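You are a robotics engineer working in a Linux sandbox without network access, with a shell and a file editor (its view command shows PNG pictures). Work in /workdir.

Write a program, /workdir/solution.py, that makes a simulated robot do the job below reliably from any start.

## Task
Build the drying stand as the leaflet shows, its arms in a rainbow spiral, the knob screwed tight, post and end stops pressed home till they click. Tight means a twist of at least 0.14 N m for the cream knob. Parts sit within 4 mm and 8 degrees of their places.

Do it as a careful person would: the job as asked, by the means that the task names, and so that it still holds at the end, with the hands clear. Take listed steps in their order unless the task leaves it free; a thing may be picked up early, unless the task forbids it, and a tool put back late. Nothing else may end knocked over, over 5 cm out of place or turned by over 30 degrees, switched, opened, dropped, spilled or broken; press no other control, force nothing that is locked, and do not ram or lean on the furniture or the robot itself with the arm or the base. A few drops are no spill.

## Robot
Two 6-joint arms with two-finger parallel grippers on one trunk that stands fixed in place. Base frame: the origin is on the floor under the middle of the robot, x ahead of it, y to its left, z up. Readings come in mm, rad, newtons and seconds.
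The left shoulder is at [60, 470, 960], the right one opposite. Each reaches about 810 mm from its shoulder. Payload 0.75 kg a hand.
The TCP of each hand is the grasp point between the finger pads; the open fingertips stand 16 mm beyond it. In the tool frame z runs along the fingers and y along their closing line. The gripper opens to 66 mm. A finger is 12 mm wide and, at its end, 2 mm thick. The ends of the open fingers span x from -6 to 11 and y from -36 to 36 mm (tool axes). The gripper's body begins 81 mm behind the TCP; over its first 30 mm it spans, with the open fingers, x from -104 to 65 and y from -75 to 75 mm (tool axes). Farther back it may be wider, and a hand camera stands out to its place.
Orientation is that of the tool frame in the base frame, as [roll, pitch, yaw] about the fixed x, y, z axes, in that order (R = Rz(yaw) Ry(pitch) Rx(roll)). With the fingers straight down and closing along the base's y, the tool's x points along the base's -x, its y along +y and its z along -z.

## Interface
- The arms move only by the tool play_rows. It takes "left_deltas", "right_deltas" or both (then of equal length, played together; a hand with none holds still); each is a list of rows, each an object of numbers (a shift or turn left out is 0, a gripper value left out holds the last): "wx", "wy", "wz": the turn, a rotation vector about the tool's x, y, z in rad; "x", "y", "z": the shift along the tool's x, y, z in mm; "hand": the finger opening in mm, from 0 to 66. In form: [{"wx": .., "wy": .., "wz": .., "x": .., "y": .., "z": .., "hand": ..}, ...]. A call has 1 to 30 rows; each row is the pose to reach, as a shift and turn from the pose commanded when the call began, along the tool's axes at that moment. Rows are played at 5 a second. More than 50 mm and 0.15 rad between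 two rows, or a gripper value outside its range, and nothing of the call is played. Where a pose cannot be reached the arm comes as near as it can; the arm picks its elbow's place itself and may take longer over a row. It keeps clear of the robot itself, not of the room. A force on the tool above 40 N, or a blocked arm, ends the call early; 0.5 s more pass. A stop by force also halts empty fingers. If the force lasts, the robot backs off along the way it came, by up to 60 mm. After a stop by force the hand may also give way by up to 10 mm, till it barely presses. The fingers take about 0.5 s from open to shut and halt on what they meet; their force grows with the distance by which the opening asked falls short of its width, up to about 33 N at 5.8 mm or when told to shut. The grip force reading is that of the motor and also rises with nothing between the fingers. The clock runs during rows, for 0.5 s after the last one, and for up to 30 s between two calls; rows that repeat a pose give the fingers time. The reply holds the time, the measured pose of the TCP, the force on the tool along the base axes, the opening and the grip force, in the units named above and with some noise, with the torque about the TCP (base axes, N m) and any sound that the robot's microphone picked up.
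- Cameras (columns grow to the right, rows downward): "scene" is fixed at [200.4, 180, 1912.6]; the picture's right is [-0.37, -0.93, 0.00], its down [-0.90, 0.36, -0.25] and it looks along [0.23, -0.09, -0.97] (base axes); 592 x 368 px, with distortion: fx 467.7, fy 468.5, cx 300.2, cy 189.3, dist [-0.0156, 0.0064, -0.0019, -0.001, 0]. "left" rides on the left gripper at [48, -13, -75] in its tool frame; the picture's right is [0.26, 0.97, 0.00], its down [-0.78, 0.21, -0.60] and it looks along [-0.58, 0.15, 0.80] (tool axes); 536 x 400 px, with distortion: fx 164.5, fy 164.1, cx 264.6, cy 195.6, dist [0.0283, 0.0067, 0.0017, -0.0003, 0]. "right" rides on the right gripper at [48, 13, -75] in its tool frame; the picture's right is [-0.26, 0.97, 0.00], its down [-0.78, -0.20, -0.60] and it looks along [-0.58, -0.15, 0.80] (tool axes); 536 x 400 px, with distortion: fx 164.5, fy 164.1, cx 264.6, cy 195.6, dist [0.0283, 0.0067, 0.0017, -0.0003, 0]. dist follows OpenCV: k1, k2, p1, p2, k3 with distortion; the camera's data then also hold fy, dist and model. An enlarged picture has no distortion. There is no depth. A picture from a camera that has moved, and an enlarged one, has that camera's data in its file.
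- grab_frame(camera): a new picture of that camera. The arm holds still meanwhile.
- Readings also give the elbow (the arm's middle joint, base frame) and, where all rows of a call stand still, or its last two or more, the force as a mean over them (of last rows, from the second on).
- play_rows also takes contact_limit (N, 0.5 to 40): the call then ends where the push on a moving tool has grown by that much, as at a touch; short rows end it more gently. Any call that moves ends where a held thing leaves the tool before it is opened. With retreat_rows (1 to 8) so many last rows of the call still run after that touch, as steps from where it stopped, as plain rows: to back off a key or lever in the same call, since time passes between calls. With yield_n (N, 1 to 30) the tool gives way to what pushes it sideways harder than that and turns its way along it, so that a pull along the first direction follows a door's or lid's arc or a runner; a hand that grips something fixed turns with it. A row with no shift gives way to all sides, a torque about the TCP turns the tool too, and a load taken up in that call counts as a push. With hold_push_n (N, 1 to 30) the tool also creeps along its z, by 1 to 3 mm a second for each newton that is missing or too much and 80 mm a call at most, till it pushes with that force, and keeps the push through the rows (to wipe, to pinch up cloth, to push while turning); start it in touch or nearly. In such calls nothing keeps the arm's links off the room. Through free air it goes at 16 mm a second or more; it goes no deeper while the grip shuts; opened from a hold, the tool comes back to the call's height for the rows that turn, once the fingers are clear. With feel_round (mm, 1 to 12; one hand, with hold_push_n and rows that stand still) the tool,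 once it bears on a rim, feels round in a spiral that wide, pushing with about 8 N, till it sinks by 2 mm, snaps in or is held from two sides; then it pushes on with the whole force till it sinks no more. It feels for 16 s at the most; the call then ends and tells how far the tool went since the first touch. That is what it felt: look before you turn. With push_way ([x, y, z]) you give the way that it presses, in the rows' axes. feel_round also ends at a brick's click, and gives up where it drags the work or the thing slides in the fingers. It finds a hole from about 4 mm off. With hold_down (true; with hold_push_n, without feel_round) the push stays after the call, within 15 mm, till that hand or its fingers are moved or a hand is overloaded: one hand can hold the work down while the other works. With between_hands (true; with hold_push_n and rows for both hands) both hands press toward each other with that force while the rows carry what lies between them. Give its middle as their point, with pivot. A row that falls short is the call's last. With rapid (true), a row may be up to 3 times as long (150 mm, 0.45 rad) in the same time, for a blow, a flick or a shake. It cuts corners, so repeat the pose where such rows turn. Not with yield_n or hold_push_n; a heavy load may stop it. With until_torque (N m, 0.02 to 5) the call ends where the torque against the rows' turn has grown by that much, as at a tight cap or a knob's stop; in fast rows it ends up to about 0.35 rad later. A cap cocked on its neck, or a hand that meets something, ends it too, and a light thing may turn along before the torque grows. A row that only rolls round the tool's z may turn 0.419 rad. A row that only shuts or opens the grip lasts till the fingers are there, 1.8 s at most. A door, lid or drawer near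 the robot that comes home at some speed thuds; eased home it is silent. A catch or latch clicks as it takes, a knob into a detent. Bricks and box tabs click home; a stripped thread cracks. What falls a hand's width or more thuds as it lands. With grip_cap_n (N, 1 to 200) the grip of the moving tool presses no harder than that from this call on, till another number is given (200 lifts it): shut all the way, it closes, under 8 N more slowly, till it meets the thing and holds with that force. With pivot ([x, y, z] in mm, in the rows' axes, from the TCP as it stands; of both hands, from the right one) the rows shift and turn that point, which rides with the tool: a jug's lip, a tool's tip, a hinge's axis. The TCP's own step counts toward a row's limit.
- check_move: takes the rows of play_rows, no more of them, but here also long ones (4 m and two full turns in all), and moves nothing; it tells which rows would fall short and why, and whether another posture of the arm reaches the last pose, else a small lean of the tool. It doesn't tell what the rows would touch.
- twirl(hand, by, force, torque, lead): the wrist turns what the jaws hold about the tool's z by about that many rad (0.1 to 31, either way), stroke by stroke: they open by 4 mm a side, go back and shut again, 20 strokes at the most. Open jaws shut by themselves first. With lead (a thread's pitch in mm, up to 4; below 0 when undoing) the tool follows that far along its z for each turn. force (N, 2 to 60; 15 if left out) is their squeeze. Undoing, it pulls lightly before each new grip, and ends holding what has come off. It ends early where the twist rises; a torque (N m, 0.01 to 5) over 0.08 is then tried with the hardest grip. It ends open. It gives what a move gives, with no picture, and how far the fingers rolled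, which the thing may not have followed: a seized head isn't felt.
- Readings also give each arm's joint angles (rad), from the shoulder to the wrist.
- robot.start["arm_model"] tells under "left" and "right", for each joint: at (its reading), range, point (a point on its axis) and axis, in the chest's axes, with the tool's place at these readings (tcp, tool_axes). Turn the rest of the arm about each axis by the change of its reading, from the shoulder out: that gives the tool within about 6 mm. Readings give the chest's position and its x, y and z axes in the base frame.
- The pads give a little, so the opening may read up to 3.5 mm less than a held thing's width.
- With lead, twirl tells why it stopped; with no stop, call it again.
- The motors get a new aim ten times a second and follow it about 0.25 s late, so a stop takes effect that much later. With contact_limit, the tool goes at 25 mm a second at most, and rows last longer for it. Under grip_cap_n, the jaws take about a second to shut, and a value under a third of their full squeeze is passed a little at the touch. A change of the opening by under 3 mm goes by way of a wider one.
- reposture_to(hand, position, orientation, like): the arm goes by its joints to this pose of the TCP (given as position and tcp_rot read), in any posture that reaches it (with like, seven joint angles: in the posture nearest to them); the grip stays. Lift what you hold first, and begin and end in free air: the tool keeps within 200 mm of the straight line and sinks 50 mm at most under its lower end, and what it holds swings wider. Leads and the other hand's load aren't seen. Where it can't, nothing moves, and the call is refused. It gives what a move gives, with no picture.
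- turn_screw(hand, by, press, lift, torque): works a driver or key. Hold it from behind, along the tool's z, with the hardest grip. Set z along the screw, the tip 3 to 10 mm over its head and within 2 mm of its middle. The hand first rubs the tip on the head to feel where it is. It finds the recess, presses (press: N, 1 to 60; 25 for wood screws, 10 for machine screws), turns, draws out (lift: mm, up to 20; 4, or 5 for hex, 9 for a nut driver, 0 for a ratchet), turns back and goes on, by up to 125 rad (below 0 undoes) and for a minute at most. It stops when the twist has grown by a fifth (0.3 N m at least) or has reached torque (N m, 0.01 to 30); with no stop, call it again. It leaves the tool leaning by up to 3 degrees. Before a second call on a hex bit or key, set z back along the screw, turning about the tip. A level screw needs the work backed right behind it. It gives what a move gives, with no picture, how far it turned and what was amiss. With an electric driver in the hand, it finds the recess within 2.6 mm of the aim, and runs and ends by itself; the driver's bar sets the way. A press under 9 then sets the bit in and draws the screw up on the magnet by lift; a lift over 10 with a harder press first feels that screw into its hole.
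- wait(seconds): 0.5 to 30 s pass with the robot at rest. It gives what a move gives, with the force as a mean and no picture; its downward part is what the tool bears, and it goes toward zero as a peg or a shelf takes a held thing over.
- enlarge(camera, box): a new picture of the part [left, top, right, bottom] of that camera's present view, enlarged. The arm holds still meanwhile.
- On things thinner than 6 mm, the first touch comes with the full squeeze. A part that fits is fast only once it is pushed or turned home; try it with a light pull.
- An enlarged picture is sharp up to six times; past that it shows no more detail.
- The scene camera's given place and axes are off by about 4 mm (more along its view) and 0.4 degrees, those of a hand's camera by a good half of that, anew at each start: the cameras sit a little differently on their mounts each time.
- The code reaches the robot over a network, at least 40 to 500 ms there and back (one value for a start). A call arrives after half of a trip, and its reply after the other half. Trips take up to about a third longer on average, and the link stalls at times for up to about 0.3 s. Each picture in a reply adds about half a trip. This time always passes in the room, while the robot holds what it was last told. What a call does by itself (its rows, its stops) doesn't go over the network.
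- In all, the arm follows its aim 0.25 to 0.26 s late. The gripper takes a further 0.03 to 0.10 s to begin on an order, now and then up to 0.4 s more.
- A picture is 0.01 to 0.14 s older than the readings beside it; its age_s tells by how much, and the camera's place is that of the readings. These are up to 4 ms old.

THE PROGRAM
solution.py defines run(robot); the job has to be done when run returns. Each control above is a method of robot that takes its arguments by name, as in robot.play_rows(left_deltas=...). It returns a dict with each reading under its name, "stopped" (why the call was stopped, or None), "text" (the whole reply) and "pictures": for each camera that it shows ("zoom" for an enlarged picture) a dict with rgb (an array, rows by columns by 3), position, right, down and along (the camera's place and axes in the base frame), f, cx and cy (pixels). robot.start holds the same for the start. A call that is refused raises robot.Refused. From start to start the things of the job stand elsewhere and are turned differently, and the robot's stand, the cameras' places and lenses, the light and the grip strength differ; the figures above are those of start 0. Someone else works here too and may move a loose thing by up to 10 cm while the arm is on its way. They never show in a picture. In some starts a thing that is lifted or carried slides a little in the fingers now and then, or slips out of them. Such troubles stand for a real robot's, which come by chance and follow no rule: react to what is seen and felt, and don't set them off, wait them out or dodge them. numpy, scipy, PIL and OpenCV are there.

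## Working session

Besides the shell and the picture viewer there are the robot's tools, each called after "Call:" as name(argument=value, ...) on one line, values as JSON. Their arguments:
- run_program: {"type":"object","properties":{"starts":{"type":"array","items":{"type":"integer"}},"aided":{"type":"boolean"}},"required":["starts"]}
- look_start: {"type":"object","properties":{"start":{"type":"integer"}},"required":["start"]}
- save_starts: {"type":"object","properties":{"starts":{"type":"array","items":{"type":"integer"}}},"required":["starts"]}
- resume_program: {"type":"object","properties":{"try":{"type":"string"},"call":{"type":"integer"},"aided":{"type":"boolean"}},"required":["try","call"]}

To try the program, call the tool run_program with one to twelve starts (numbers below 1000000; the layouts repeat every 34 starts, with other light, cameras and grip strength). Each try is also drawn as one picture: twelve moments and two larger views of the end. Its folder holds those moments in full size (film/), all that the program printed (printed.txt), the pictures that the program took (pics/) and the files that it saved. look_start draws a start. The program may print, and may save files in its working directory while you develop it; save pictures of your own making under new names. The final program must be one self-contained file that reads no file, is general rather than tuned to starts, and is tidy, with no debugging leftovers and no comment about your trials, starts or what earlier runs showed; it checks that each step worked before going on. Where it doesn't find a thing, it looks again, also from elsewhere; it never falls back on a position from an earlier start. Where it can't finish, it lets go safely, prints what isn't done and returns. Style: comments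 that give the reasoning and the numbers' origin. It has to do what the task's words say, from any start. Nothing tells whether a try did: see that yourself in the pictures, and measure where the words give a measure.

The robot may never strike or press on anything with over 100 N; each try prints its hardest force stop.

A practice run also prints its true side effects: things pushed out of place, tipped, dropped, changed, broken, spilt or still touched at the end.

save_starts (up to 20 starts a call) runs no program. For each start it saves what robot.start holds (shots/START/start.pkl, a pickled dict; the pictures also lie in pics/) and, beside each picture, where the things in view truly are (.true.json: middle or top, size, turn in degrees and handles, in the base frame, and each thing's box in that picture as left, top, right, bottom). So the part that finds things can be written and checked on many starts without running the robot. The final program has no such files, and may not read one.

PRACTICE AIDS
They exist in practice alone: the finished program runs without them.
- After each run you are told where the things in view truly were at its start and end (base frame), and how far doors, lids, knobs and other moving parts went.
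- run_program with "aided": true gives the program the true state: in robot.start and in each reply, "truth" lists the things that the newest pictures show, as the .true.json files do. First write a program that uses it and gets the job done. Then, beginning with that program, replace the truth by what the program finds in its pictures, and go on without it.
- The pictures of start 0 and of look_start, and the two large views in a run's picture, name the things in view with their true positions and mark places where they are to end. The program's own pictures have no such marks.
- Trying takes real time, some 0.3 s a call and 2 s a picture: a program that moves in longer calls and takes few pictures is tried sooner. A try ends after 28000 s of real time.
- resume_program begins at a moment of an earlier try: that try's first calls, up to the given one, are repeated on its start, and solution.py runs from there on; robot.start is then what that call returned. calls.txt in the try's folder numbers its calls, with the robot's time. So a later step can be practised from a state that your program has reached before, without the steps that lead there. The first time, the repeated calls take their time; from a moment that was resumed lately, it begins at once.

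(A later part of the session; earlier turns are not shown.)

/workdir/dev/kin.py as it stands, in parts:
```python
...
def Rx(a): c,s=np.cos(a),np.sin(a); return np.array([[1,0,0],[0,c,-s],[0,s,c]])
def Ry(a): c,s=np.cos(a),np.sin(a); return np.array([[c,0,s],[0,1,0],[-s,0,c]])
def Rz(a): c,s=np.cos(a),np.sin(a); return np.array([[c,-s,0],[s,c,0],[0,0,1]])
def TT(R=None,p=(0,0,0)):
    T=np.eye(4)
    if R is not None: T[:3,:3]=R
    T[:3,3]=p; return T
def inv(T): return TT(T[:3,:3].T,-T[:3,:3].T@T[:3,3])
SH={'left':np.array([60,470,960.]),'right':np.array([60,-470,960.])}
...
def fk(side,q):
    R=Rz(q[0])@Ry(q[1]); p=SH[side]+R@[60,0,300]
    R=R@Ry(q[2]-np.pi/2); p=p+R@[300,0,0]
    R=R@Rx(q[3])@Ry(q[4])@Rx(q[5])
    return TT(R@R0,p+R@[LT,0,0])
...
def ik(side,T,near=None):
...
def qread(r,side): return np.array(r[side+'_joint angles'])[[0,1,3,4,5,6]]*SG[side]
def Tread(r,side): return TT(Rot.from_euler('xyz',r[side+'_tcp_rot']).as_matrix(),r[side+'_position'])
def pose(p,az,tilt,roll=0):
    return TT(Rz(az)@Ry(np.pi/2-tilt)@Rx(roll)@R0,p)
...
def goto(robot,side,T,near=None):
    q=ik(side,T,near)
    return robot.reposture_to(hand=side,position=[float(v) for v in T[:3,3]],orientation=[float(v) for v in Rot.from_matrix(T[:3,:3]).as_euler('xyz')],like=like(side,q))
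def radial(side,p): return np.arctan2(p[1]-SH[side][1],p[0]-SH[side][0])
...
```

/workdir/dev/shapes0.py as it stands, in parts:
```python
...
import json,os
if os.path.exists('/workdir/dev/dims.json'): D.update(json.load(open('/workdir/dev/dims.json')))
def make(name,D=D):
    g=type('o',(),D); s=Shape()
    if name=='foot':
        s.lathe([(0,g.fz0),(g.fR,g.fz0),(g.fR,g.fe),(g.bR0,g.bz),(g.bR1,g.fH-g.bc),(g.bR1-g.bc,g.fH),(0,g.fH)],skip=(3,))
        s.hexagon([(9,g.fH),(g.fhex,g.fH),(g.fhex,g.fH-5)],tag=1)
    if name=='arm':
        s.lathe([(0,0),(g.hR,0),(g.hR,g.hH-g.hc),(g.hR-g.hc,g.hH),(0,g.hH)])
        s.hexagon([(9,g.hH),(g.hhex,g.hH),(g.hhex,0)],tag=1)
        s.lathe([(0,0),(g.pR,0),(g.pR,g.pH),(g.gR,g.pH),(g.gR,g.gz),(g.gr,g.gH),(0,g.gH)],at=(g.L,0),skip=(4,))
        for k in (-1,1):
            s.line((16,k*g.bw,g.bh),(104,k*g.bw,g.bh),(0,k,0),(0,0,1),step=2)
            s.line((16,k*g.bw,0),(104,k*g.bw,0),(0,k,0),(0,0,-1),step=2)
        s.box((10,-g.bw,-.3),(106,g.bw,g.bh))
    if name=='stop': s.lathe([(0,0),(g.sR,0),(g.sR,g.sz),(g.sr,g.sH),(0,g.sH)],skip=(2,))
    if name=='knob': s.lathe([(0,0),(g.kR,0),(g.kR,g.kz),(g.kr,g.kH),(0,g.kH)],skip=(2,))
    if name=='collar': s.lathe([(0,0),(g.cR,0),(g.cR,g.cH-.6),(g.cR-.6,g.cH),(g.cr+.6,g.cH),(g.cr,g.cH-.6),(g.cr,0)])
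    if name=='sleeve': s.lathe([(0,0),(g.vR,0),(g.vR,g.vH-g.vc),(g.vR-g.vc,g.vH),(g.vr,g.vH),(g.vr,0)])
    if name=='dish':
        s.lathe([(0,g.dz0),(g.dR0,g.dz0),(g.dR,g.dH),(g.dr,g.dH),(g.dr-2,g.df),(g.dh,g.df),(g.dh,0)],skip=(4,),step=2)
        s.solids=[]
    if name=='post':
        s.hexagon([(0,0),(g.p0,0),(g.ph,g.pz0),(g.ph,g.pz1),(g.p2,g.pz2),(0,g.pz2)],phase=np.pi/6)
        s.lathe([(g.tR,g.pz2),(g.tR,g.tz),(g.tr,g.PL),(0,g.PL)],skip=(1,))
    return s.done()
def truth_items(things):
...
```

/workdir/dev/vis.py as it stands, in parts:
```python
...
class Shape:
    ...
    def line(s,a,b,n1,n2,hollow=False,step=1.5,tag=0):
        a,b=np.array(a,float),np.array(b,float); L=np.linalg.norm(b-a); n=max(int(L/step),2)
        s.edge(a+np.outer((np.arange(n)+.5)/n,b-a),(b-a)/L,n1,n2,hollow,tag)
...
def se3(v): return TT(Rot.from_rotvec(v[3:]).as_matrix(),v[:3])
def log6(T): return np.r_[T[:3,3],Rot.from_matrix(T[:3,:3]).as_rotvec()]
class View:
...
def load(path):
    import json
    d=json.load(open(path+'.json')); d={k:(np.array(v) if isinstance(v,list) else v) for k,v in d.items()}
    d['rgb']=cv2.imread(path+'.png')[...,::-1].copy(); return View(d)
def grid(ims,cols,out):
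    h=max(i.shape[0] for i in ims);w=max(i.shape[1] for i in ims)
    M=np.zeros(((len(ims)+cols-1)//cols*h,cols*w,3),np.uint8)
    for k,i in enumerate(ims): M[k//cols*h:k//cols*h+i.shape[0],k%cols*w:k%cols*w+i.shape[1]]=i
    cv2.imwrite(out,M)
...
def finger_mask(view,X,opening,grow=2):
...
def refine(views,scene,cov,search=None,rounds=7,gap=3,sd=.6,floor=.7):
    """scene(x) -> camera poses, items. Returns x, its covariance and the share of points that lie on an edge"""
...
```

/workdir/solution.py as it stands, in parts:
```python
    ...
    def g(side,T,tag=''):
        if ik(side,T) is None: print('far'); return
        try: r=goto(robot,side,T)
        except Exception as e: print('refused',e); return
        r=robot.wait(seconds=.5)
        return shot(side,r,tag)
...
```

View /tmp/a.png

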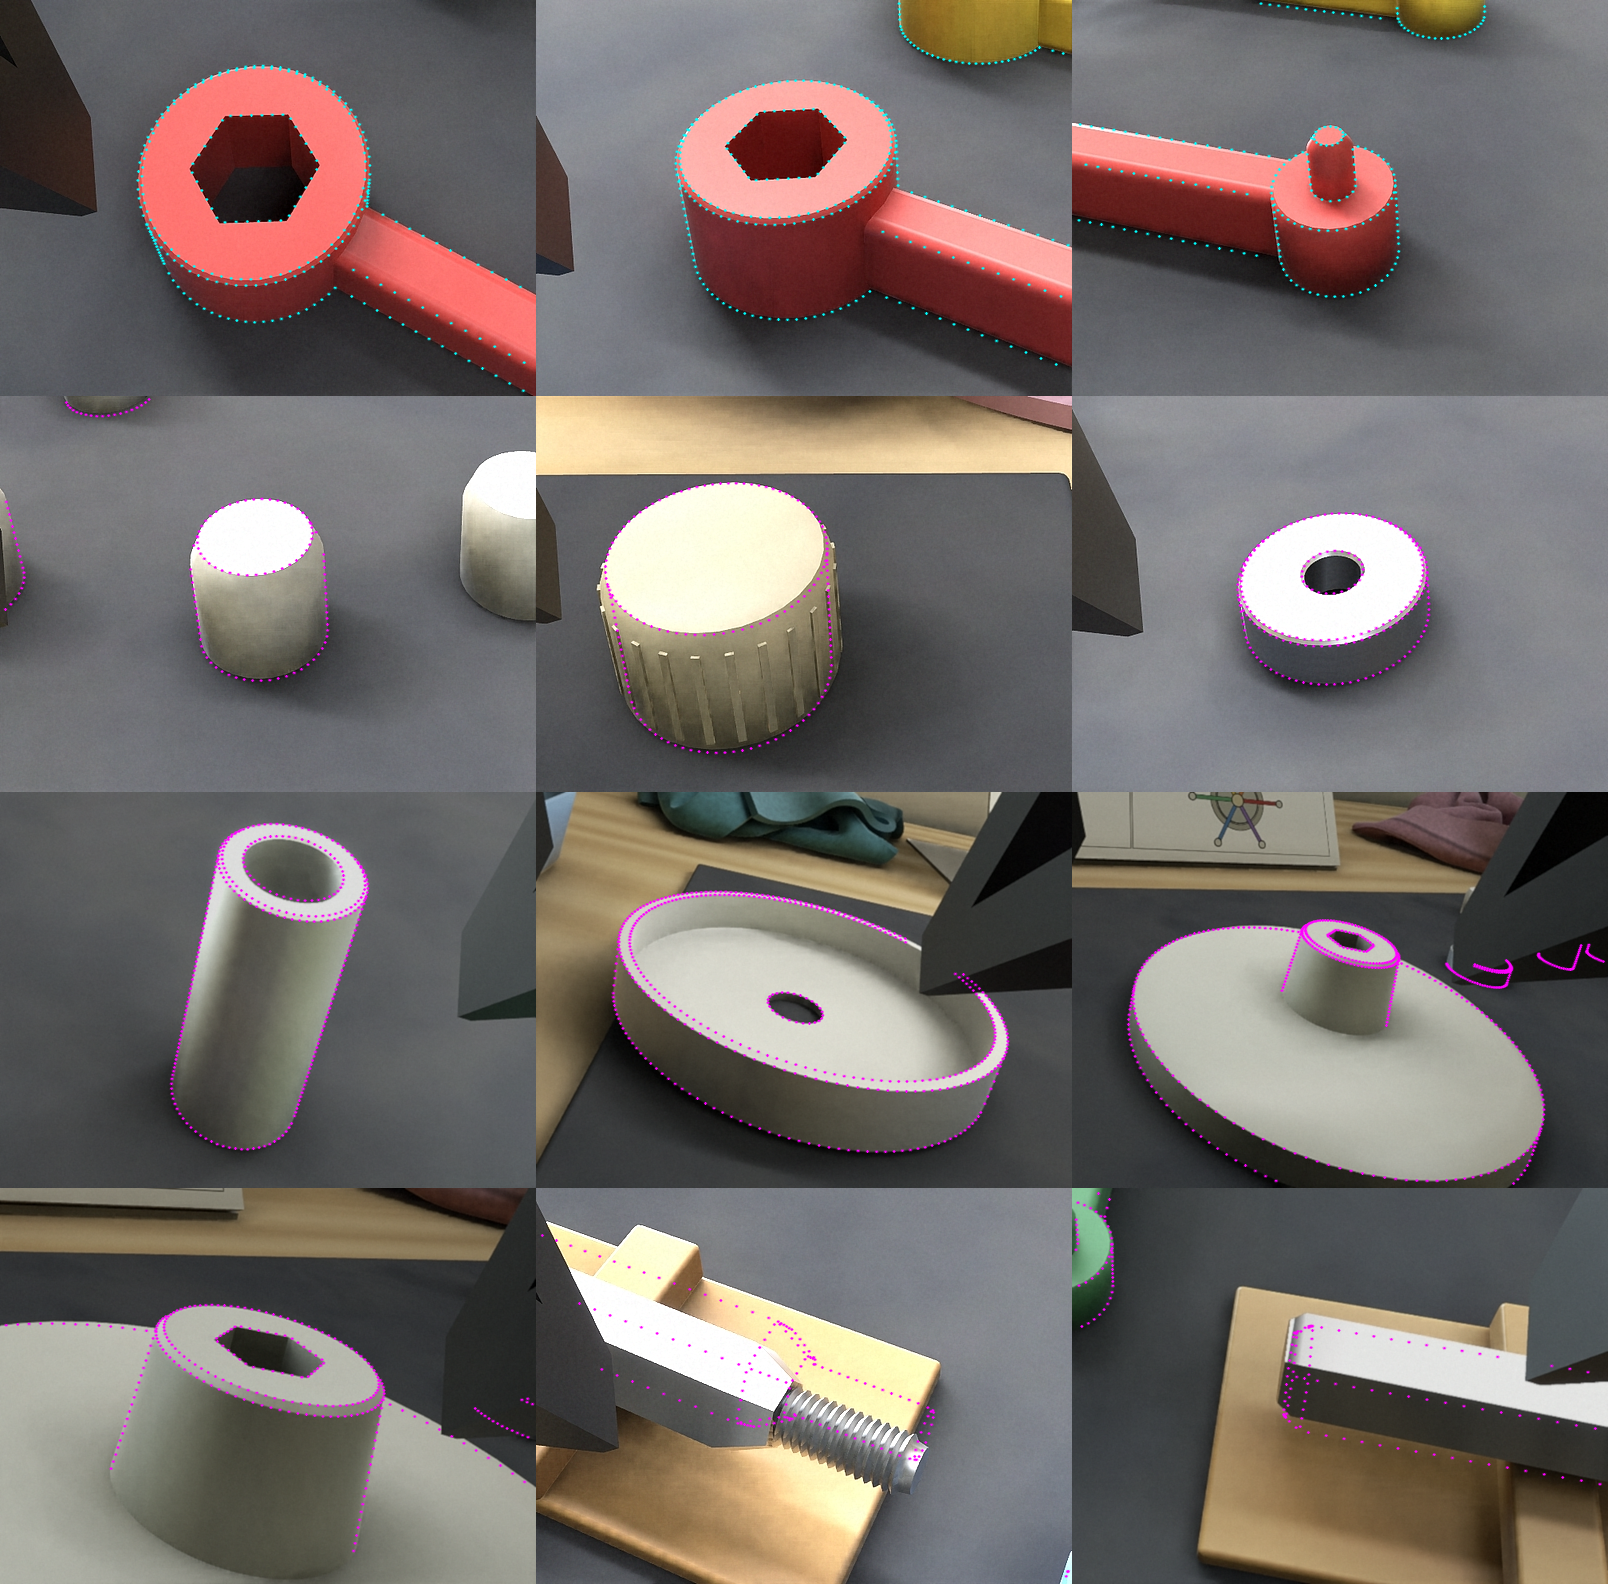

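```bash
cd /workdir/dev; python3 - <<'E'
import json
D=json.load(open('dims.json'))
D.update(dR=57,dR0=56,dr=53.85,dh=8.6,dH=18,dz0=1.9,df=3,kR=17,kr=15,kH=24,kz=21,sH=19.5,sz=16,sz0=1.2,pz1=189,pz2=195.5,tR=3.9,tr=2.7,hH=17.9,fR=70,fH=40,vR=13,vr=8.6,cR=15,cH=9)
json.dump(D,open('dims.json','w'))
s=open('shapes0.py').read()
s=s.replace("[(0,0),(g.sR,0),","[(0,g.sz0),(g.sR,g.sz0),")
open('shapes0.py','w').write(s)
E
cat > t7.py <<'E'
from shapes0 import *
import pickle
log,dims,truth=pickle.load(open('../runs/007_start0/log.pkl','rb'))
it=truth_items(truth); Cs,Ts=pickle.load(open('ba.pkl','rb')); names=list(it)
items=[(make(it[k][0]),T) for k,T in zip(names,Ts) if k!='post']
out=[]; i=0; E=None
for side,tag,r,f in log:
    v=View(f); X=inv(Tread(r,side))@v.read; v.mask=finger_mask(v,X,66)
    if tag in('cal','close'): v.C=Cs[i]; i+=1
    elif tag=='': continue
    else: v.C=v.read@E
    if tag=='close': continue
    C=v.C.copy(); x,cov,q=refine([v],lambda x:([C@inv(X)@se3(x)@X],items),np.diag([10,10,10,.05,.05,.05])**2,np.diag([1,1,1,.01,.01,.01])**2,rounds=6,gap=2)
    E=inv(v.read)@v.C
    out.append(dict(side=side,tag=tag,r=r,read=v.read,C=v.C,cov=cov,q=q))
pickle.dump(out,open('cal0.pkl','wb'))
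E
python3 t7.py; cat > t8.py <<'E'
from vis import *
import pickle
np.set_printoptions(precision=2,suppress=True,linewidth=170)
out=pickle.load(open('cal0.pkl','rb'))
for side in ('right','left'):
    O=[o for o in out if o['side']==side]
    X=np.mean([inv(Tread(o['r'],side))@o['read'] for o in O],0); X[:3,:3]=Rot.from_matrix(X[:3,:3]).as_matrix()
    for o in O[:40]:
        q0=qread(o['r'],side); q=ik(side,o['read']@inv(X),q0); qt=ik(side,o['C']@inv(X),q0)
        print(side[0],o['tag'][:14].ljust(14),np.degrees(q).round(0),np.degrees(qt-q),'sd',np.sqrt(np.diag(o['cov']))[:3],round(o['q'],2))
E
python3 t8.py | awk 'NR<=30 || (NR>40 && NR<56)'
```

```text
r cal            [20. 25. 89.  0. 69.  0.] [ 1.66 -0.38  0.88 -3.8  -1.   -1.1 ] sd [0.19 0.19 0.25] 0.8
r {'y': 12}      [21. 25. 89.  0. 69.  1.] [ 1.67 -0.31  0.84 -3.75 -1.03 -1.14] sd [0.19 0.16 0.22] 0.81
r {'y': -12}     [20. 26. 89.  0. 69.  0.] [ 1.67 -0.33  0.8  -3.77 -0.97 -1.12] sd [0.19 0.19 0.24] 0.82
r {'y': -12}     [18. 26. 89.  0. 69. -1.] [ 1.59 -0.31  0.72 -3.67 -0.89 -1.25] sd [0.21 0.28 0.34] 0.8
r {'y': 12}      [19. 26. 89.  0. 69. -0.] [ 1.67 -0.36  0.8  -3.75 -0.93 -1.12] sd [0.19 0.19 0.25] 0.81
r {'x': 12}      [19. 25. 92.  0. 68. -0.] [ 1.63 -0.37  0.94 -3.68 -1.15 -1.16] sd [0.18 0.18 0.25] 0.8
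r {'x': -12}     [19. 25. 90.  0. 69. -0.] [ 1.67 -0.29  0.7  -3.78 -0.87 -1.14] sd [0.19 0.19 0.25] 0.8
r {'wz': 0.1}    [19. 25. 89.  0. 69.  6.] [ 1.61 -0.13  0.45 -3.73 -0.69 -1.22] sd [0.24 0.33 0.37] 0.79
r {'wz': -0.1}   [19. 25. 89.  0. 69. -0.] [ 1.7  -0.32  0.76 -3.83 -0.92 -1.07] sd [0.19 0.18 0.24] 0.79
r {'wx': 0.06}   [21. 26. 89. -4. 69.  2.] [ 1.6  -0.27  0.73 -3.76 -0.87 -1.11] sd [0.2  0.27 0.34] 0.79
r {'wx': -0.06}  [20. 26. 89. -0. 69.  0.] [ 1.64 -0.37  0.86 -3.74 -1.02 -1.17] sd [0.18 0.18 0.23] 0.82
r {'wy': 0.06}   [20. 28. 86. -0. 74. -0.] [ 1.69 -0.37  0.81 -3.74 -0.95 -1.19] sd [0.2  0.2  0.26] 0.82
r {'wy': -0.06}  [20. 27. 89. -0. 69. -0.] [ 1.69 -0.3   0.72 -3.8  -0.89 -1.13] sd [0.17 0.17 0.22] 0.8
r cal            [ 24.  30.  76.  -3.  88. -13.] [ 1.58 -0.65  1.39 -3.52 -1.32 -1.25] sd [0.22 0.31 0.35] 0.76
r {'y': 12}      [ 26.  30.  76.  -3.  88. -12.] [ 1.59 -0.6   1.29 -3.53 -1.21 -1.23] sd [0.21 0.32 0.33] 0.76
r {'y': -12}     [ 25.  30.  76.  -3.  88. -13.] [ 1.59 -0.63  1.32 -3.59 -1.22 -1.22] sd [0.23 0.32 0.36] 0.74
r {'y': -12}     [ 24.  31.  76.  -3.  89. -14.] [ 1.68 -0.7   1.37 -3.64 -1.2  -1.1 ] sd [0.23 0.3  0.35] 0.77
r {'y': 12}      [ 24.  30.  76.  -3.  88. -13.] [ 1.64 -0.57  1.22 -3.59 -1.13 -1.17] sd [0.23 0.3  0.35] 0.76
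r {'x': 12}      [ 24.  29.  79.  -3.  87. -13.] [ 1.81 -0.76  1.49 -3.77 -1.32 -0.84] sd [0.21 0.42 0.35] 0.74
r {'x': -12}     [ 25.  30.  77.  -3.  89. -13.] [ 1.6  -0.7   1.47 -3.59 -1.35 -1.19] sd [0.23 0.33 0.36] 0.75
r {'wz': 0.1}    [24. 30. 76. -3. 88. -8.] [ 1.63 -0.7   1.43 -3.56 -1.32 -1.14] sd [0.27 0.29 0.39] 0.74
r {'wz': -0.1}   [ 24.  30.  76.  -3.  88. -12.] [ 1.61 -0.57  1.25 -3.57 -1.18 -1.21] sd [0.23 0.31 0.35] 0.74
r {'wx': 0.06}   [ 26.  30.  77.  -6.  87. -12.] [ 1.65 -0.7   1.48 -3.65 -1.31 -1.04] sd [0.22 0.28 0.34] 0.75
r {'wx': -0.06}  [ 25.  30.  76.  -3.  88. -13.] [ 1.54 -0.59  1.3  -3.5  -1.25 -1.3 ] sd [0.23 0.31 0.36] 0.74
r {'wy': 0.06}   [ 25.  32.  73.  -4.  93. -13.] [ 1.69 -0.71  1.42 -3.62 -1.22 -1.06] sd [0.22 0.39 0.36] 0.75
r {'wy': -0.06}  [ 25.  32.  75.  -3.  89. -13.] [ 1.65 -0.55  1.19 -3.62 -1.07 -1.17] sd [0.2  0.29 0.32] 0.77
r cal            [27. 38. 64. -0. 83. -0.] [ 1.59 -0.91  1.98 -3.71 -1.81 -1.29] sd [0.32 0.24 0.19] 0.79
r {'y': 12}      [28. 38. 63. -0. 83.  1.] [ 1.63 -0.72  1.63 -3.83 -1.51 -1.26] sd [0.33 0.25 0.16] 0.79
r {'y': -12}     [27. 38. 63. -0. 83.  0.] [ 1.46 -1.24  2.55 -3.56 -2.27 -1.38] sd [0.3  0.22 0.17] 0.78
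r {'y': -12}     [26. 38. 63. -0. 83. -1.] [ 1.37 -1.36  2.72 -3.43 -2.41 -1.51] sd [0.27 0.19 0.17] 0.78
l cal            [-40.  25.  89.  -0.  55.   0.] [ 1.41 -0.53  0.3  -2.94 -0.03  1.66] sd [0.13 0.09 0.06] 0.74
l {'y': 12}      [-39.  25.  89.  -0.  55.   2.] [ 1.44 -0.55  0.36 -2.97 -0.1   1.69] sd [0.14 0.08 0.06] 0.71
l {'y': -12}     [-40.  25.  89.  -0.  55.   1.] [ 1.44 -0.51  0.24 -2.98  0.06  1.69] sd [0.13 0.08 0.06] 0.73
l {'y': -12}     [-42.  25.  89.   0.  55.  -1.] [ 1.47 -0.49  0.16 -3.04  0.14  1.76] sd [0.13 0.09 0.07] 0.73
l {'y': 12}      [-41.  25.  89.   0.  55.  -0.] [ 1.44 -0.55  0.3  -2.98  0.02  1.71] sd [0.13 0.08 0.06] 0.73
l {'x': 12}      [-41.  24.  92.   0.  53.  -0.] [ 1.44 -0.55  0.29 -3.02  0.01  1.77] sd [0.12 0.08 0.07] 0.71
l {'x': -12}     [-41.  25.  89.   0.  55.  -0.] [ 1.44 -0.55  0.33 -2.97  0.01  1.7 ] sd [0.13 0.09 0.06] 0.74
l {'wz': 0.1}    [-41.  25.  89.   0.  55.   5.] [ 1.45 -0.45 -0.   -3.05  0.32  1.73] sd [0.14 0.11 0.09] 0.71
l {'wz': -0.1}   [-41.  25.  89.  -0.  55.   1.] [ 1.5  -0.49  0.2  -3.03  0.1   1.78] sd [0.13 0.09 0.07] 0.73
l {'wx': 0.06}   [-39.  25.  89.  -4.  55.   4.] [ 1.18 -0.38 -0.2  -2.52  0.6   1.07] sd [0.14 0.1  0.07] 0.72
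l {'wx': -0.06}  [-40.  25.  88.  -0.  55.   0.] [ 1.43 -0.54  0.32 -2.97 -0.05  1.68] sd [0.14 0.09 0.06] 0.73
l {'wy': 0.06}   [-40.  27.  85.   0.  60.   0.] [ 1.46 -0.58  0.36 -2.9  -0.04  1.67] sd [0.13 0.09 0.07] 0.74
l {'wy': -0.06}  [-40.  26.  88.   0.  55.   0.] [ 1.46 -0.57  0.34 -2.98 -0.    1.72] sd [0.12 0.08 0.06] 0.72
l cal            [-38.  22.  90.   3.  68. -51.] [ 1.45 -0.73  0.42 -2.67  0.28  1.6 ] sd [0.25 0.12 0.12] 0.69
l {'y': 12}      [-37.  20.  93.   3.  67. -50.] [ 1.5  -0.6   0.23 -2.73  0.4   1.69] sd [0.23 0.12 0.12] 0.71
```

```bash
cd /workdir/dev; cat > t9.py <<'E'
from vis import *
import pickle,sys
from scipy.optimize import least_squares
np.set_printoptions(precision=2,suppress=True,linewidth=170)
out=pickle.load(open(sys.argv[1],'rb'))
def frames(side,q):
    R1=Rz(q[0]); R2=R1@Ry(q[1]); e=SH[side]+R2@[60,0,300]; R3=R2@Ry(q[2]-np.pi/2); w=e+R3@[300,0,0]; R4=R3@Rx(q[3]); R5=R4@Ry(q[4]); R6=R5@Rx(q[5])
    return [SH[side],SH[side],e,w,w,w],[R1[:,2],R2[:,1],R3[:,1],R4[:,0],R5[:,1],R6[:,0]],e,w,R6
def grav(side,q):
    P,A,e,w,R6=frames(side,q)
    ms=[(.8,SH[side]+.7*(e-SH[side]),1),(.9,e+.55*(w-e),2),(.9,w+R6@[70,0,12],5)]
    return np.array([sum(np.cross(c-P[j],[0,0,-9.81*m])@A[j] for m,c,k in ms if k>=j) for j in range(6)])/1000
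for side in ('right','left'):
    O=[o for o in out if o['side']==side and o['tag']=='cal']
    X=np.mean([inv(Tread(o['r'],side))@o['read'] for o in O],0); X[:3,:3]=Rot.from_matrix(X[:3,:3]).as_matrix()
    for o in O: o['qq']=ik(side,o['read']@inv(X),qread(o['r'],side)); o['g']=grav(side,o['qq']); o['L']=np.linalg.cholesky(np.linalg.inv(o['cov']+np.diag([.15]*3+[.0007]*3)**2)).T
    for name,use in [('off+mount',[]),('+flex',['f']),('+flex+base',['f','b']),('+flex+len',['f','l']),('+flex+gain',['f','g']),('all',['f','b','l','g'])]:
        def res(x,raw=False):
            R=[]
            for o in O:
                q=o['qq']+x[:6]*.02+('f' in use)*x[12:18]*.005*o['g']+('g' in use)*x[27:33]*.01*(o['qq']-[0,.4,1.5,0,1.2,0])
                T=fk(side,q)
                if 'l' in use:
                    P,A,e,w,R6=frames(side,q); T[:3,3]+=x[24]*(e-SH[side])/150+x[25]*(w-e)/150
                if 'b' in use: T=TT(None,SH[side])@se3(x[18:24]*[2,2,2,.005,.005,.005])@TT(None,-SH[side])@T
                e=log6(inv(o['C']@inv(X))@T@se3(x[6:12]*[2,2,2,.004,.004,.004])); R.append(e if raw else o['L']@e)
            return np.array(R) if raw else np.r_[np.concatenate(R),x]
        s=least_squares(res,np.zeros(33)); r=res(s.x,True)
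        print(side,name.ljust(11),'chi',round(2*s.cost/len(O)/6,2),'rms',r.std(0)[:3],np.degrees(r.std(0)[3:]),'off',np.degrees(s.x[:6]*.02),'mount',s.x[6:12],'flex',s.x[12:18])
        if name=='all': print(s.x[18:])
E
python3 t9.py cal0.pkl
```

```text
right off+mount   chi 6.46 rms [0.97 0.6  0.49] [0.16 0.22 0.11] off [ 1.2  -0.07  0.24 -3.54 -0.4  -1.71] mount [ 0.61  1.11  0.68  0.16 -0.95 -0.3 ] flex [0. 0. 0. 0. 0. 0.]
right +flex       chi 4.99 rms [0.78 0.59 0.46] [0.16 0.21 0.1 ] off [ 1.21 -0.27 -0.58 -3.53 -0.24 -1.72] mount [ 0.4   1.08  1.68  0.12 -1.46 -0.3 ] flex [ 0.   -0.01  0.71  2.76  2.41  0.05]
right +flex+base  chi 3.24 rms [0.63 0.49 0.4 ] [0.14 0.17 0.09] off [ 1.1  -1.    0.3  -3.17 -0.04 -1.85] mount [ 0.55  1.08  0.48 -0.17 -0.97 -0.32] flex [0.   0.1  0.14 0.69 0.29 0.14]
right +flex+len   chi 4.82 rms [0.77 0.57 0.46] [0.16 0.2  0.1 ] off [ 1.2  -0.23 -0.54 -3.54 -0.21 -1.73] mount [ 0.36  1.11  1.25  0.09 -1.36 -0.3 ] flex [-0.    0.01  0.57  2.26  2.23  0.06]
right +flex+gain  chi 4.61 rms [0.75 0.52 0.47] [0.16 0.22 0.1 ] off [ 1.33  0.3  -1.1  -3.54 -0.11 -1.71] mount [ 0.47  1.08  2.03  0.12 -1.27 -0.3 ] flex [ 0.   -0.28  1.11  1.06  0.87 -0.02]
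right all         chi 2.62 rms [0.54 0.41 0.37] [0.12 0.15 0.08] off [ 1.17 -0.36 -1.06 -3.13  0.06 -1.84] mount [ 0.49  1.11  0.11 -0.16 -0.93 -0.32] flex [ 0.   -0.12  0.88  0.37  0.32  0.02]
[ 1.52  0.49 -1.47 -2.   -0.15  0.25 -1.72 -0.88  0.   -0.13  1.48  1.19 -0.16  0.42 -0.09]
left off+mount   chi 14.74 rms [0.93 1.37 0.98] [0.33 0.24 0.15] off [ 0.96 -0.62  0.38 -2.35  0.05  0.85] mount [-0.22  1.35  0.51  0.63 -0.47  0.15] flex [0. 0. 0. 0. 0. 0.]
left +flex       chi 13.96 rms [0.95 1.36 0.91] [0.34 0.23 0.16] off [ 0.96 -0.97  0.25 -2.36 -0.    0.86] mount [-0.28  1.33  0.62  0.56 -0.26  0.15] flex [-0.    0.11  0.21  0.43 -0.9   0.21]
left +flex+base  chi 6.15 rms [0.93 0.79 0.51] [0.26 0.28 0.12] off [ 0.38  0.54  0.21 -1.74 -0.04  0.19] mount [-0.27  1.23  0.77 -0.1  -0.3   0.03] flex [-0.   -0.04 -0.35  0.2   0.87  0.08]
left +flex+len   chi 13.54 rms [0.96 1.34 0.86] [0.33 0.23 0.15] off [ 0.95  0.07  0.14 -2.34  0.01  0.83] mount [-0.26  1.35  0.02  0.58 -0.2   0.15] flex [-0.   -0.11 -0.16 -0.35 -0.87  0.2 ]
left +flex+gain  chi 11.41 rms [0.84 1.18 0.83] [0.32 0.22 0.17] off [ 1.25  1.48 -0.31 -2.36  0.13  0.86] mount [-0.19  1.32  0.88  0.6  -0.16  0.15] flex [-0.   -0.98  0.62 -0.34 -2.23  0.08]
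left all         chi 5.68 rms [0.84 0.76 0.52] [0.25 0.26 0.12] off [ 0.44  1.05 -0.67 -1.76  0.08  0.2 ] mount [-0.21  1.23  1.83 -0.12 -0.22  0.04] flex [-0.   -0.33  0.67 -0.26 -1.19  0.04]
[-0.61  2.55  1.89 -3.41 -0.49  0.09  0.42  1.07  0.    0.13  0.95 -0.19 -0.56 -0.71 -0.02]
```

```bash
cd /workdir
cat > solution.py <<'E'
import sys,os,pickle
sys.path.insert(0,'/workdir/dev')
from vis import *
np.set_printoptions(precision=3,suppress=True)
def row(Tc,T):
    d=log6(inv(Tc)@T); return dict(zip(('x','y','z','wx','wy','wz'),map(float,d)))
def run(robot):
    log=[]; rng=np.random.default_rng(0); qc={}
    for p,tilt,roll in [((400,300,980),0,0),((540,250,900),30,0),((330,480,860),10,1.5),((450,330,900),60,0)]:
        for side,sg in (('left',1),('right',-1)):
            P=np.array(p)*[1,sg,1]; T=pose(P,radial(side,P)+.3*roll,np.radians(tilt),roll); goto(robot,side,T); qc[side]=ik(side,T)
        for k in range(16):
            n=(1,4,2,8)[k%4]; kw={}; q0=dict(qc)
            for side in SH:
                dq=rng.choice([-1,1],6)*rng.uniform(.3,1,6)*[.03,.035,.035,.05,.03,.06]
                if k%2: dq=np.abs(dq)*np.sign(last[side])*rng.choice([.1,.5,-1],6)
                kw[side+'_deltas']=[row(fk(side,qc[side]),fk(side,qc[side]+dq*(i+1)/n)) for i in range(n)]; qc[side]=qc[side]+dq
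                globals().setdefault('last',{})[side]=dq
            r=robot.play_rows(**kw); r2=robot.wait(seconds=(.5,2)[k%5==0]); log.append((q0,dict(qc),n,r,r2))
    pickle.dump(log,open('log.pkl','wb'))
E
```

```text
(no output)
```

Call:
run_program(starts=[1,2], aided=true)

```text
start 1: the program ran to its end; ended at 230 s after 136 calls; force stops 0; side effects: none; picture: runs/008_start1/film.png
truly, at the start (base frame, mm): cream stand foot middle [578.0, 44.0, 756.0], turned 28.0 degrees; white drip dish middle [654.0, 415.0, 745.0], turned 119.0 degrees; white sleeve middle [442.0, 125.0, 766.0], turned -139.0 degrees; red stand arm middle [445.0, -230.0, 747.0], turned -90.0 degrees; orange stand arm middle [373.0, 282.0, 747.0], turned 108.0 degrees; yellow stand arm middle [510.0, -230.0, 747.0], turned -90.0 degrees; green stand arm middle [510.0, 310.0, 747.0], turned 90.0 degrees; blue stand arm middle [380.0, -230.0, 747.0], turned -90.0 degrees; purple stand arm middle [445.0, 310.0, 747.0], turned 90.0 degrees; steel collar middle [536.0, -417.0, 734.0], turned 162.0 degrees; steel post middle [380.0, 33.0, 755.0], turned 177.0 degrees; white end stop middle [585.0, -160.0, 746.0], turned -90.0 degrees; white end stop middle [585.0, -210.0, 746.0], turned -90.0 degrees; white end stop middle [585.0, -260.0, 746.0], turned -90.0 degrees; white end stop middle [645.0, -160.0, 746.0], turned -90.0 degrees; white end stop middle [645.0, -210.0, 746.0], turned -90.0 degrees
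truly, at the end (base frame, mm): cream stand foot middle [578.0, 44.0, 756.0], turned 28.0 degrees; white drip dish middle [654.0, 415.0, 745.0], turned 119.0 degrees; white sleeve middle [442.0, 125.0, 766.0], turned -139.0 degrees; red stand arm middle [445.0, -230.0, 747.0], turned -90.0 degrees; orange stand arm middle [373.0, 282.0, 747.0], turned 108.0 degrees; yellow stand arm middle [510.0, -230.0, 747.0], turned -90.0 degrees; green stand arm middle [510.0, 310.0, 747.0], turned 90.0 degrees; blue stand arm middle [380.0, -230.0, 747.0], turned -90.0 degrees; purple stand arm middle [445.0, 310.0, 747.0], turned 90.0 degrees; steel collar middle [536.0, -417.0, 734.0], turned 162.0 degrees; steel post middle [380.0, 33.0, 755.0], turned 177.0 degrees; white end stop middle [585.0, -160.0, 746.0], turned -90.0 degrees; white end stop middle [585.0, -210.0, 746.0], turned -90.0 degrees; white end stop middle [585.0, -260.0, 746.0], turned -90.0 degrees; white end stop middle [645.0, -160.0, 746.0], turned -90.0 degrees; white end stop middle [645.0, -210.0, 746.0], turned -90.0 degrees

start 2: the program ran to its end; ended at 238 s after 136 calls; force stops 0; side effects: none; picture: runs/008_start2/film.png
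truly, at the start (base frame, mm): cream stand foot middle [423.0, 65.0, 756.0], turned 1.0 degrees; white drip dish middle [515.0, 425.0, 745.0], turned -90.0 degrees; white sleeve middle [346.0, 179.0, 766.0], turned 167.0 degrees; red stand arm middle [345.0, -180.0, 747.0], turned -90.0 degrees; orange stand arm middle [251.0, 343.0, 747.0], turned -88.0 degrees; yellow stand arm middle [410.0, -180.0, 747.0], turned -90.0 degrees; green stand arm middle [435.0, 284.0, 747.0], turned -81.0 degrees; blue stand arm middle [280.0, -180.0, 747.0], turned -90.0 degrees; purple stand arm middle [364.0, 429.0, 747.0], turned 20.0 degrees; steel collar middle [353.0, -310.0, 740.0], turned -152.0 degrees; steel post middle [280.0, 83.0, 755.0], turned 176.0 degrees; white end stop middle [485.0, -110.0, 746.0], turned -90.0 degrees; white end stop middle [485.0, -160.0, 746.0], turned -90.0 degrees; white end stop middle [485.0, -210.0, 746.0], turned -90.0 degrees; white end stop middle [545.0, -110.0, 746.0], turned -90.0 degrees; white end stop middle [545.0, -160.0, 746.0], turned -90.0 degrees
truly, at the end (base frame, mm): cream stand foot middle [423.0, 65.0, 756.0], turned 1.0 degrees; white drip dish middle [515.0, 425.0, 745.0], turned -90.0 degrees; white sleeve middle [346.0, 179.0, 766.0], turned 167.0 degrees; red stand arm middle [345.0, -180.0, 747.0], turned -90.0 degrees; orange stand arm middle [251.0, 343.0, 747.0], turned -88.0 degrees; yellow stand arm middle [410.0, -180.0, 747.0], turned -90.0 degrees; green stand arm middle [435.0, 284.0, 747.0], turned -81.0 degrees; blue stand arm middle [280.0, -180.0, 747.0], turned -90.0 degrees; purple stand arm middle [364.0, 429.0, 747.0], turned 20.0 degrees; steel collar middle [353.0, -310.0, 740.0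], turned -152.0 degrees; steel post middle [280.0, 83.0, 755.0], turned 176.0 degrees; white end stop middle [485.0, -110.0, 746.0], turned -90.0 degrees; white end stop middle [485.0, -160.0, 746.0], turned -90.0 degrees; white end stop middle [485.0, -210.0, 746.0], turned -90.0 degrees; white end stop middle [545.0, -110.0, 746.0], turned -90.0 degrees; white end stop middle [545.0, -160.0, 746.0], turned -90.0 degrees
```

```bash
cd /workdir/dev; cat >> kin.py <<'E'
def axes(side,q):
    R1=Rz(q[0]); R2=R1@Ry(q[1]); e=SH[side]+R2@[60,0,300]; R3=R2@Ry(q[2]-np.pi/2); w=e+R3@[300,0,0]; R4=R3@Rx(q[3]); R5=R4@Ry(q[4])
    return np.array([SH[side],SH[side],e,w,w,w]),np.array([R1[:,2],R2[:,1],R3[:,1],R4[:,0],R5[:,1],R5[:,0]])
def jac(side,q,p):
    P,A=axes(side,q); return np.r_[np.cross(A,p-P).T,A.T]
E
cat > t10.py <<'E'
from vis import *
import pickle,glob
np.set_printoptions(precision=1,suppress=True,linewidth=170)
W,H=260,220; ims=[]
for f in sorted(glob.glob('../runs/00[89]_start*/log.pkl')+glob.glob('../runs/010_start*/log.pkl')):
  log=pickle.load(open(f,'rb'))
  for side in SH:
    E=[];TAU=[];MV=[];CR=[];G=[]; prev=None
    for i,(q0,qc,n,r,r2) in enumerate(log):
        q=ik(side,Tread(r,side),qc[side]); q2=ik(side,Tread(r2,side),qc[side])
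        J=jac(side,q2,Tread(r2,side)[:3,3]); tau=J.T@np.r_[np.array(r2[side+'_mean force'])/1000,r2[side+'_moment']]
        E.append(qc[side]-q2);TAU.append(tau);MV.append(q2-prev if i%16 else 0*q);CR.append(q2-q);prev=q2
    E,TAU,MV,CR=map(np.array,(E,TAU,MV,CR))
    k=[np.polyfit((E[:,j].reshape(4,16)-E[:,j].reshape(4,16).mean(1)[:,None]).ravel(),(TAU[:,j].reshape(4,16)-TAU[:,j].reshape(4,16).mean(1)[:,None]).ravel(),1)[0] for j in range(6)]
    print(f[8:18],side,'kp',np.array(k),'creep',np.abs(CR).mean(0)*1000)
    for j in range(6):
        im=np.full((H,W,3),255,np.uint8); cv2.line(im,(0,H//2),(W,H//2),(200,200,200))
        for y in (-.02,-.01,.01,.02): cv2.line(im,(0,int(H/2-y*3300)),(W,int(H/2-y*3300)),(235,235,235))
        for i in range(len(E)):
            c=(0,0,255) if MV[i,j]>.002 else (255,0,0) if MV[i,j]<-.002 else (150,150,150)
            cv2.circle(im,(4+i*4,int(H/2-E[i,j]*3300)),2 if abs(MV[i,j])<.008 else 3,c,-1)
        cv2.rectangle(im,(0,0),(W,H),(0,0,0)); ims.append(im)
grid(ims,6,'/tmp/a.png')
E
python3 t10.py
```

```text
008_start1 left kp [ -11.4  -30.8 -103.4   -0.4   -5.4   -0.4] creep [0.6 0.7 1.5 1.7 1.5 1.5]
008_start1 right kp [-17.9 -42.1 -91.9  -1.9 -14.   -0.2] creep [0.7 0.8 1.3 2.3 1.6 2.3]
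008_start2 left kp [ -17.8  -44.9 -107.9    0.4  -25.3   -0.8] creep [0.6 1.  1.6 1.7 1.5 1.6]
008_start2 right kp [ -20.6  -47.8 -129.    -0.7  -10.6   -0.4] creep [0.7 0.8 1.4 2.1 1.6 2.1]
```

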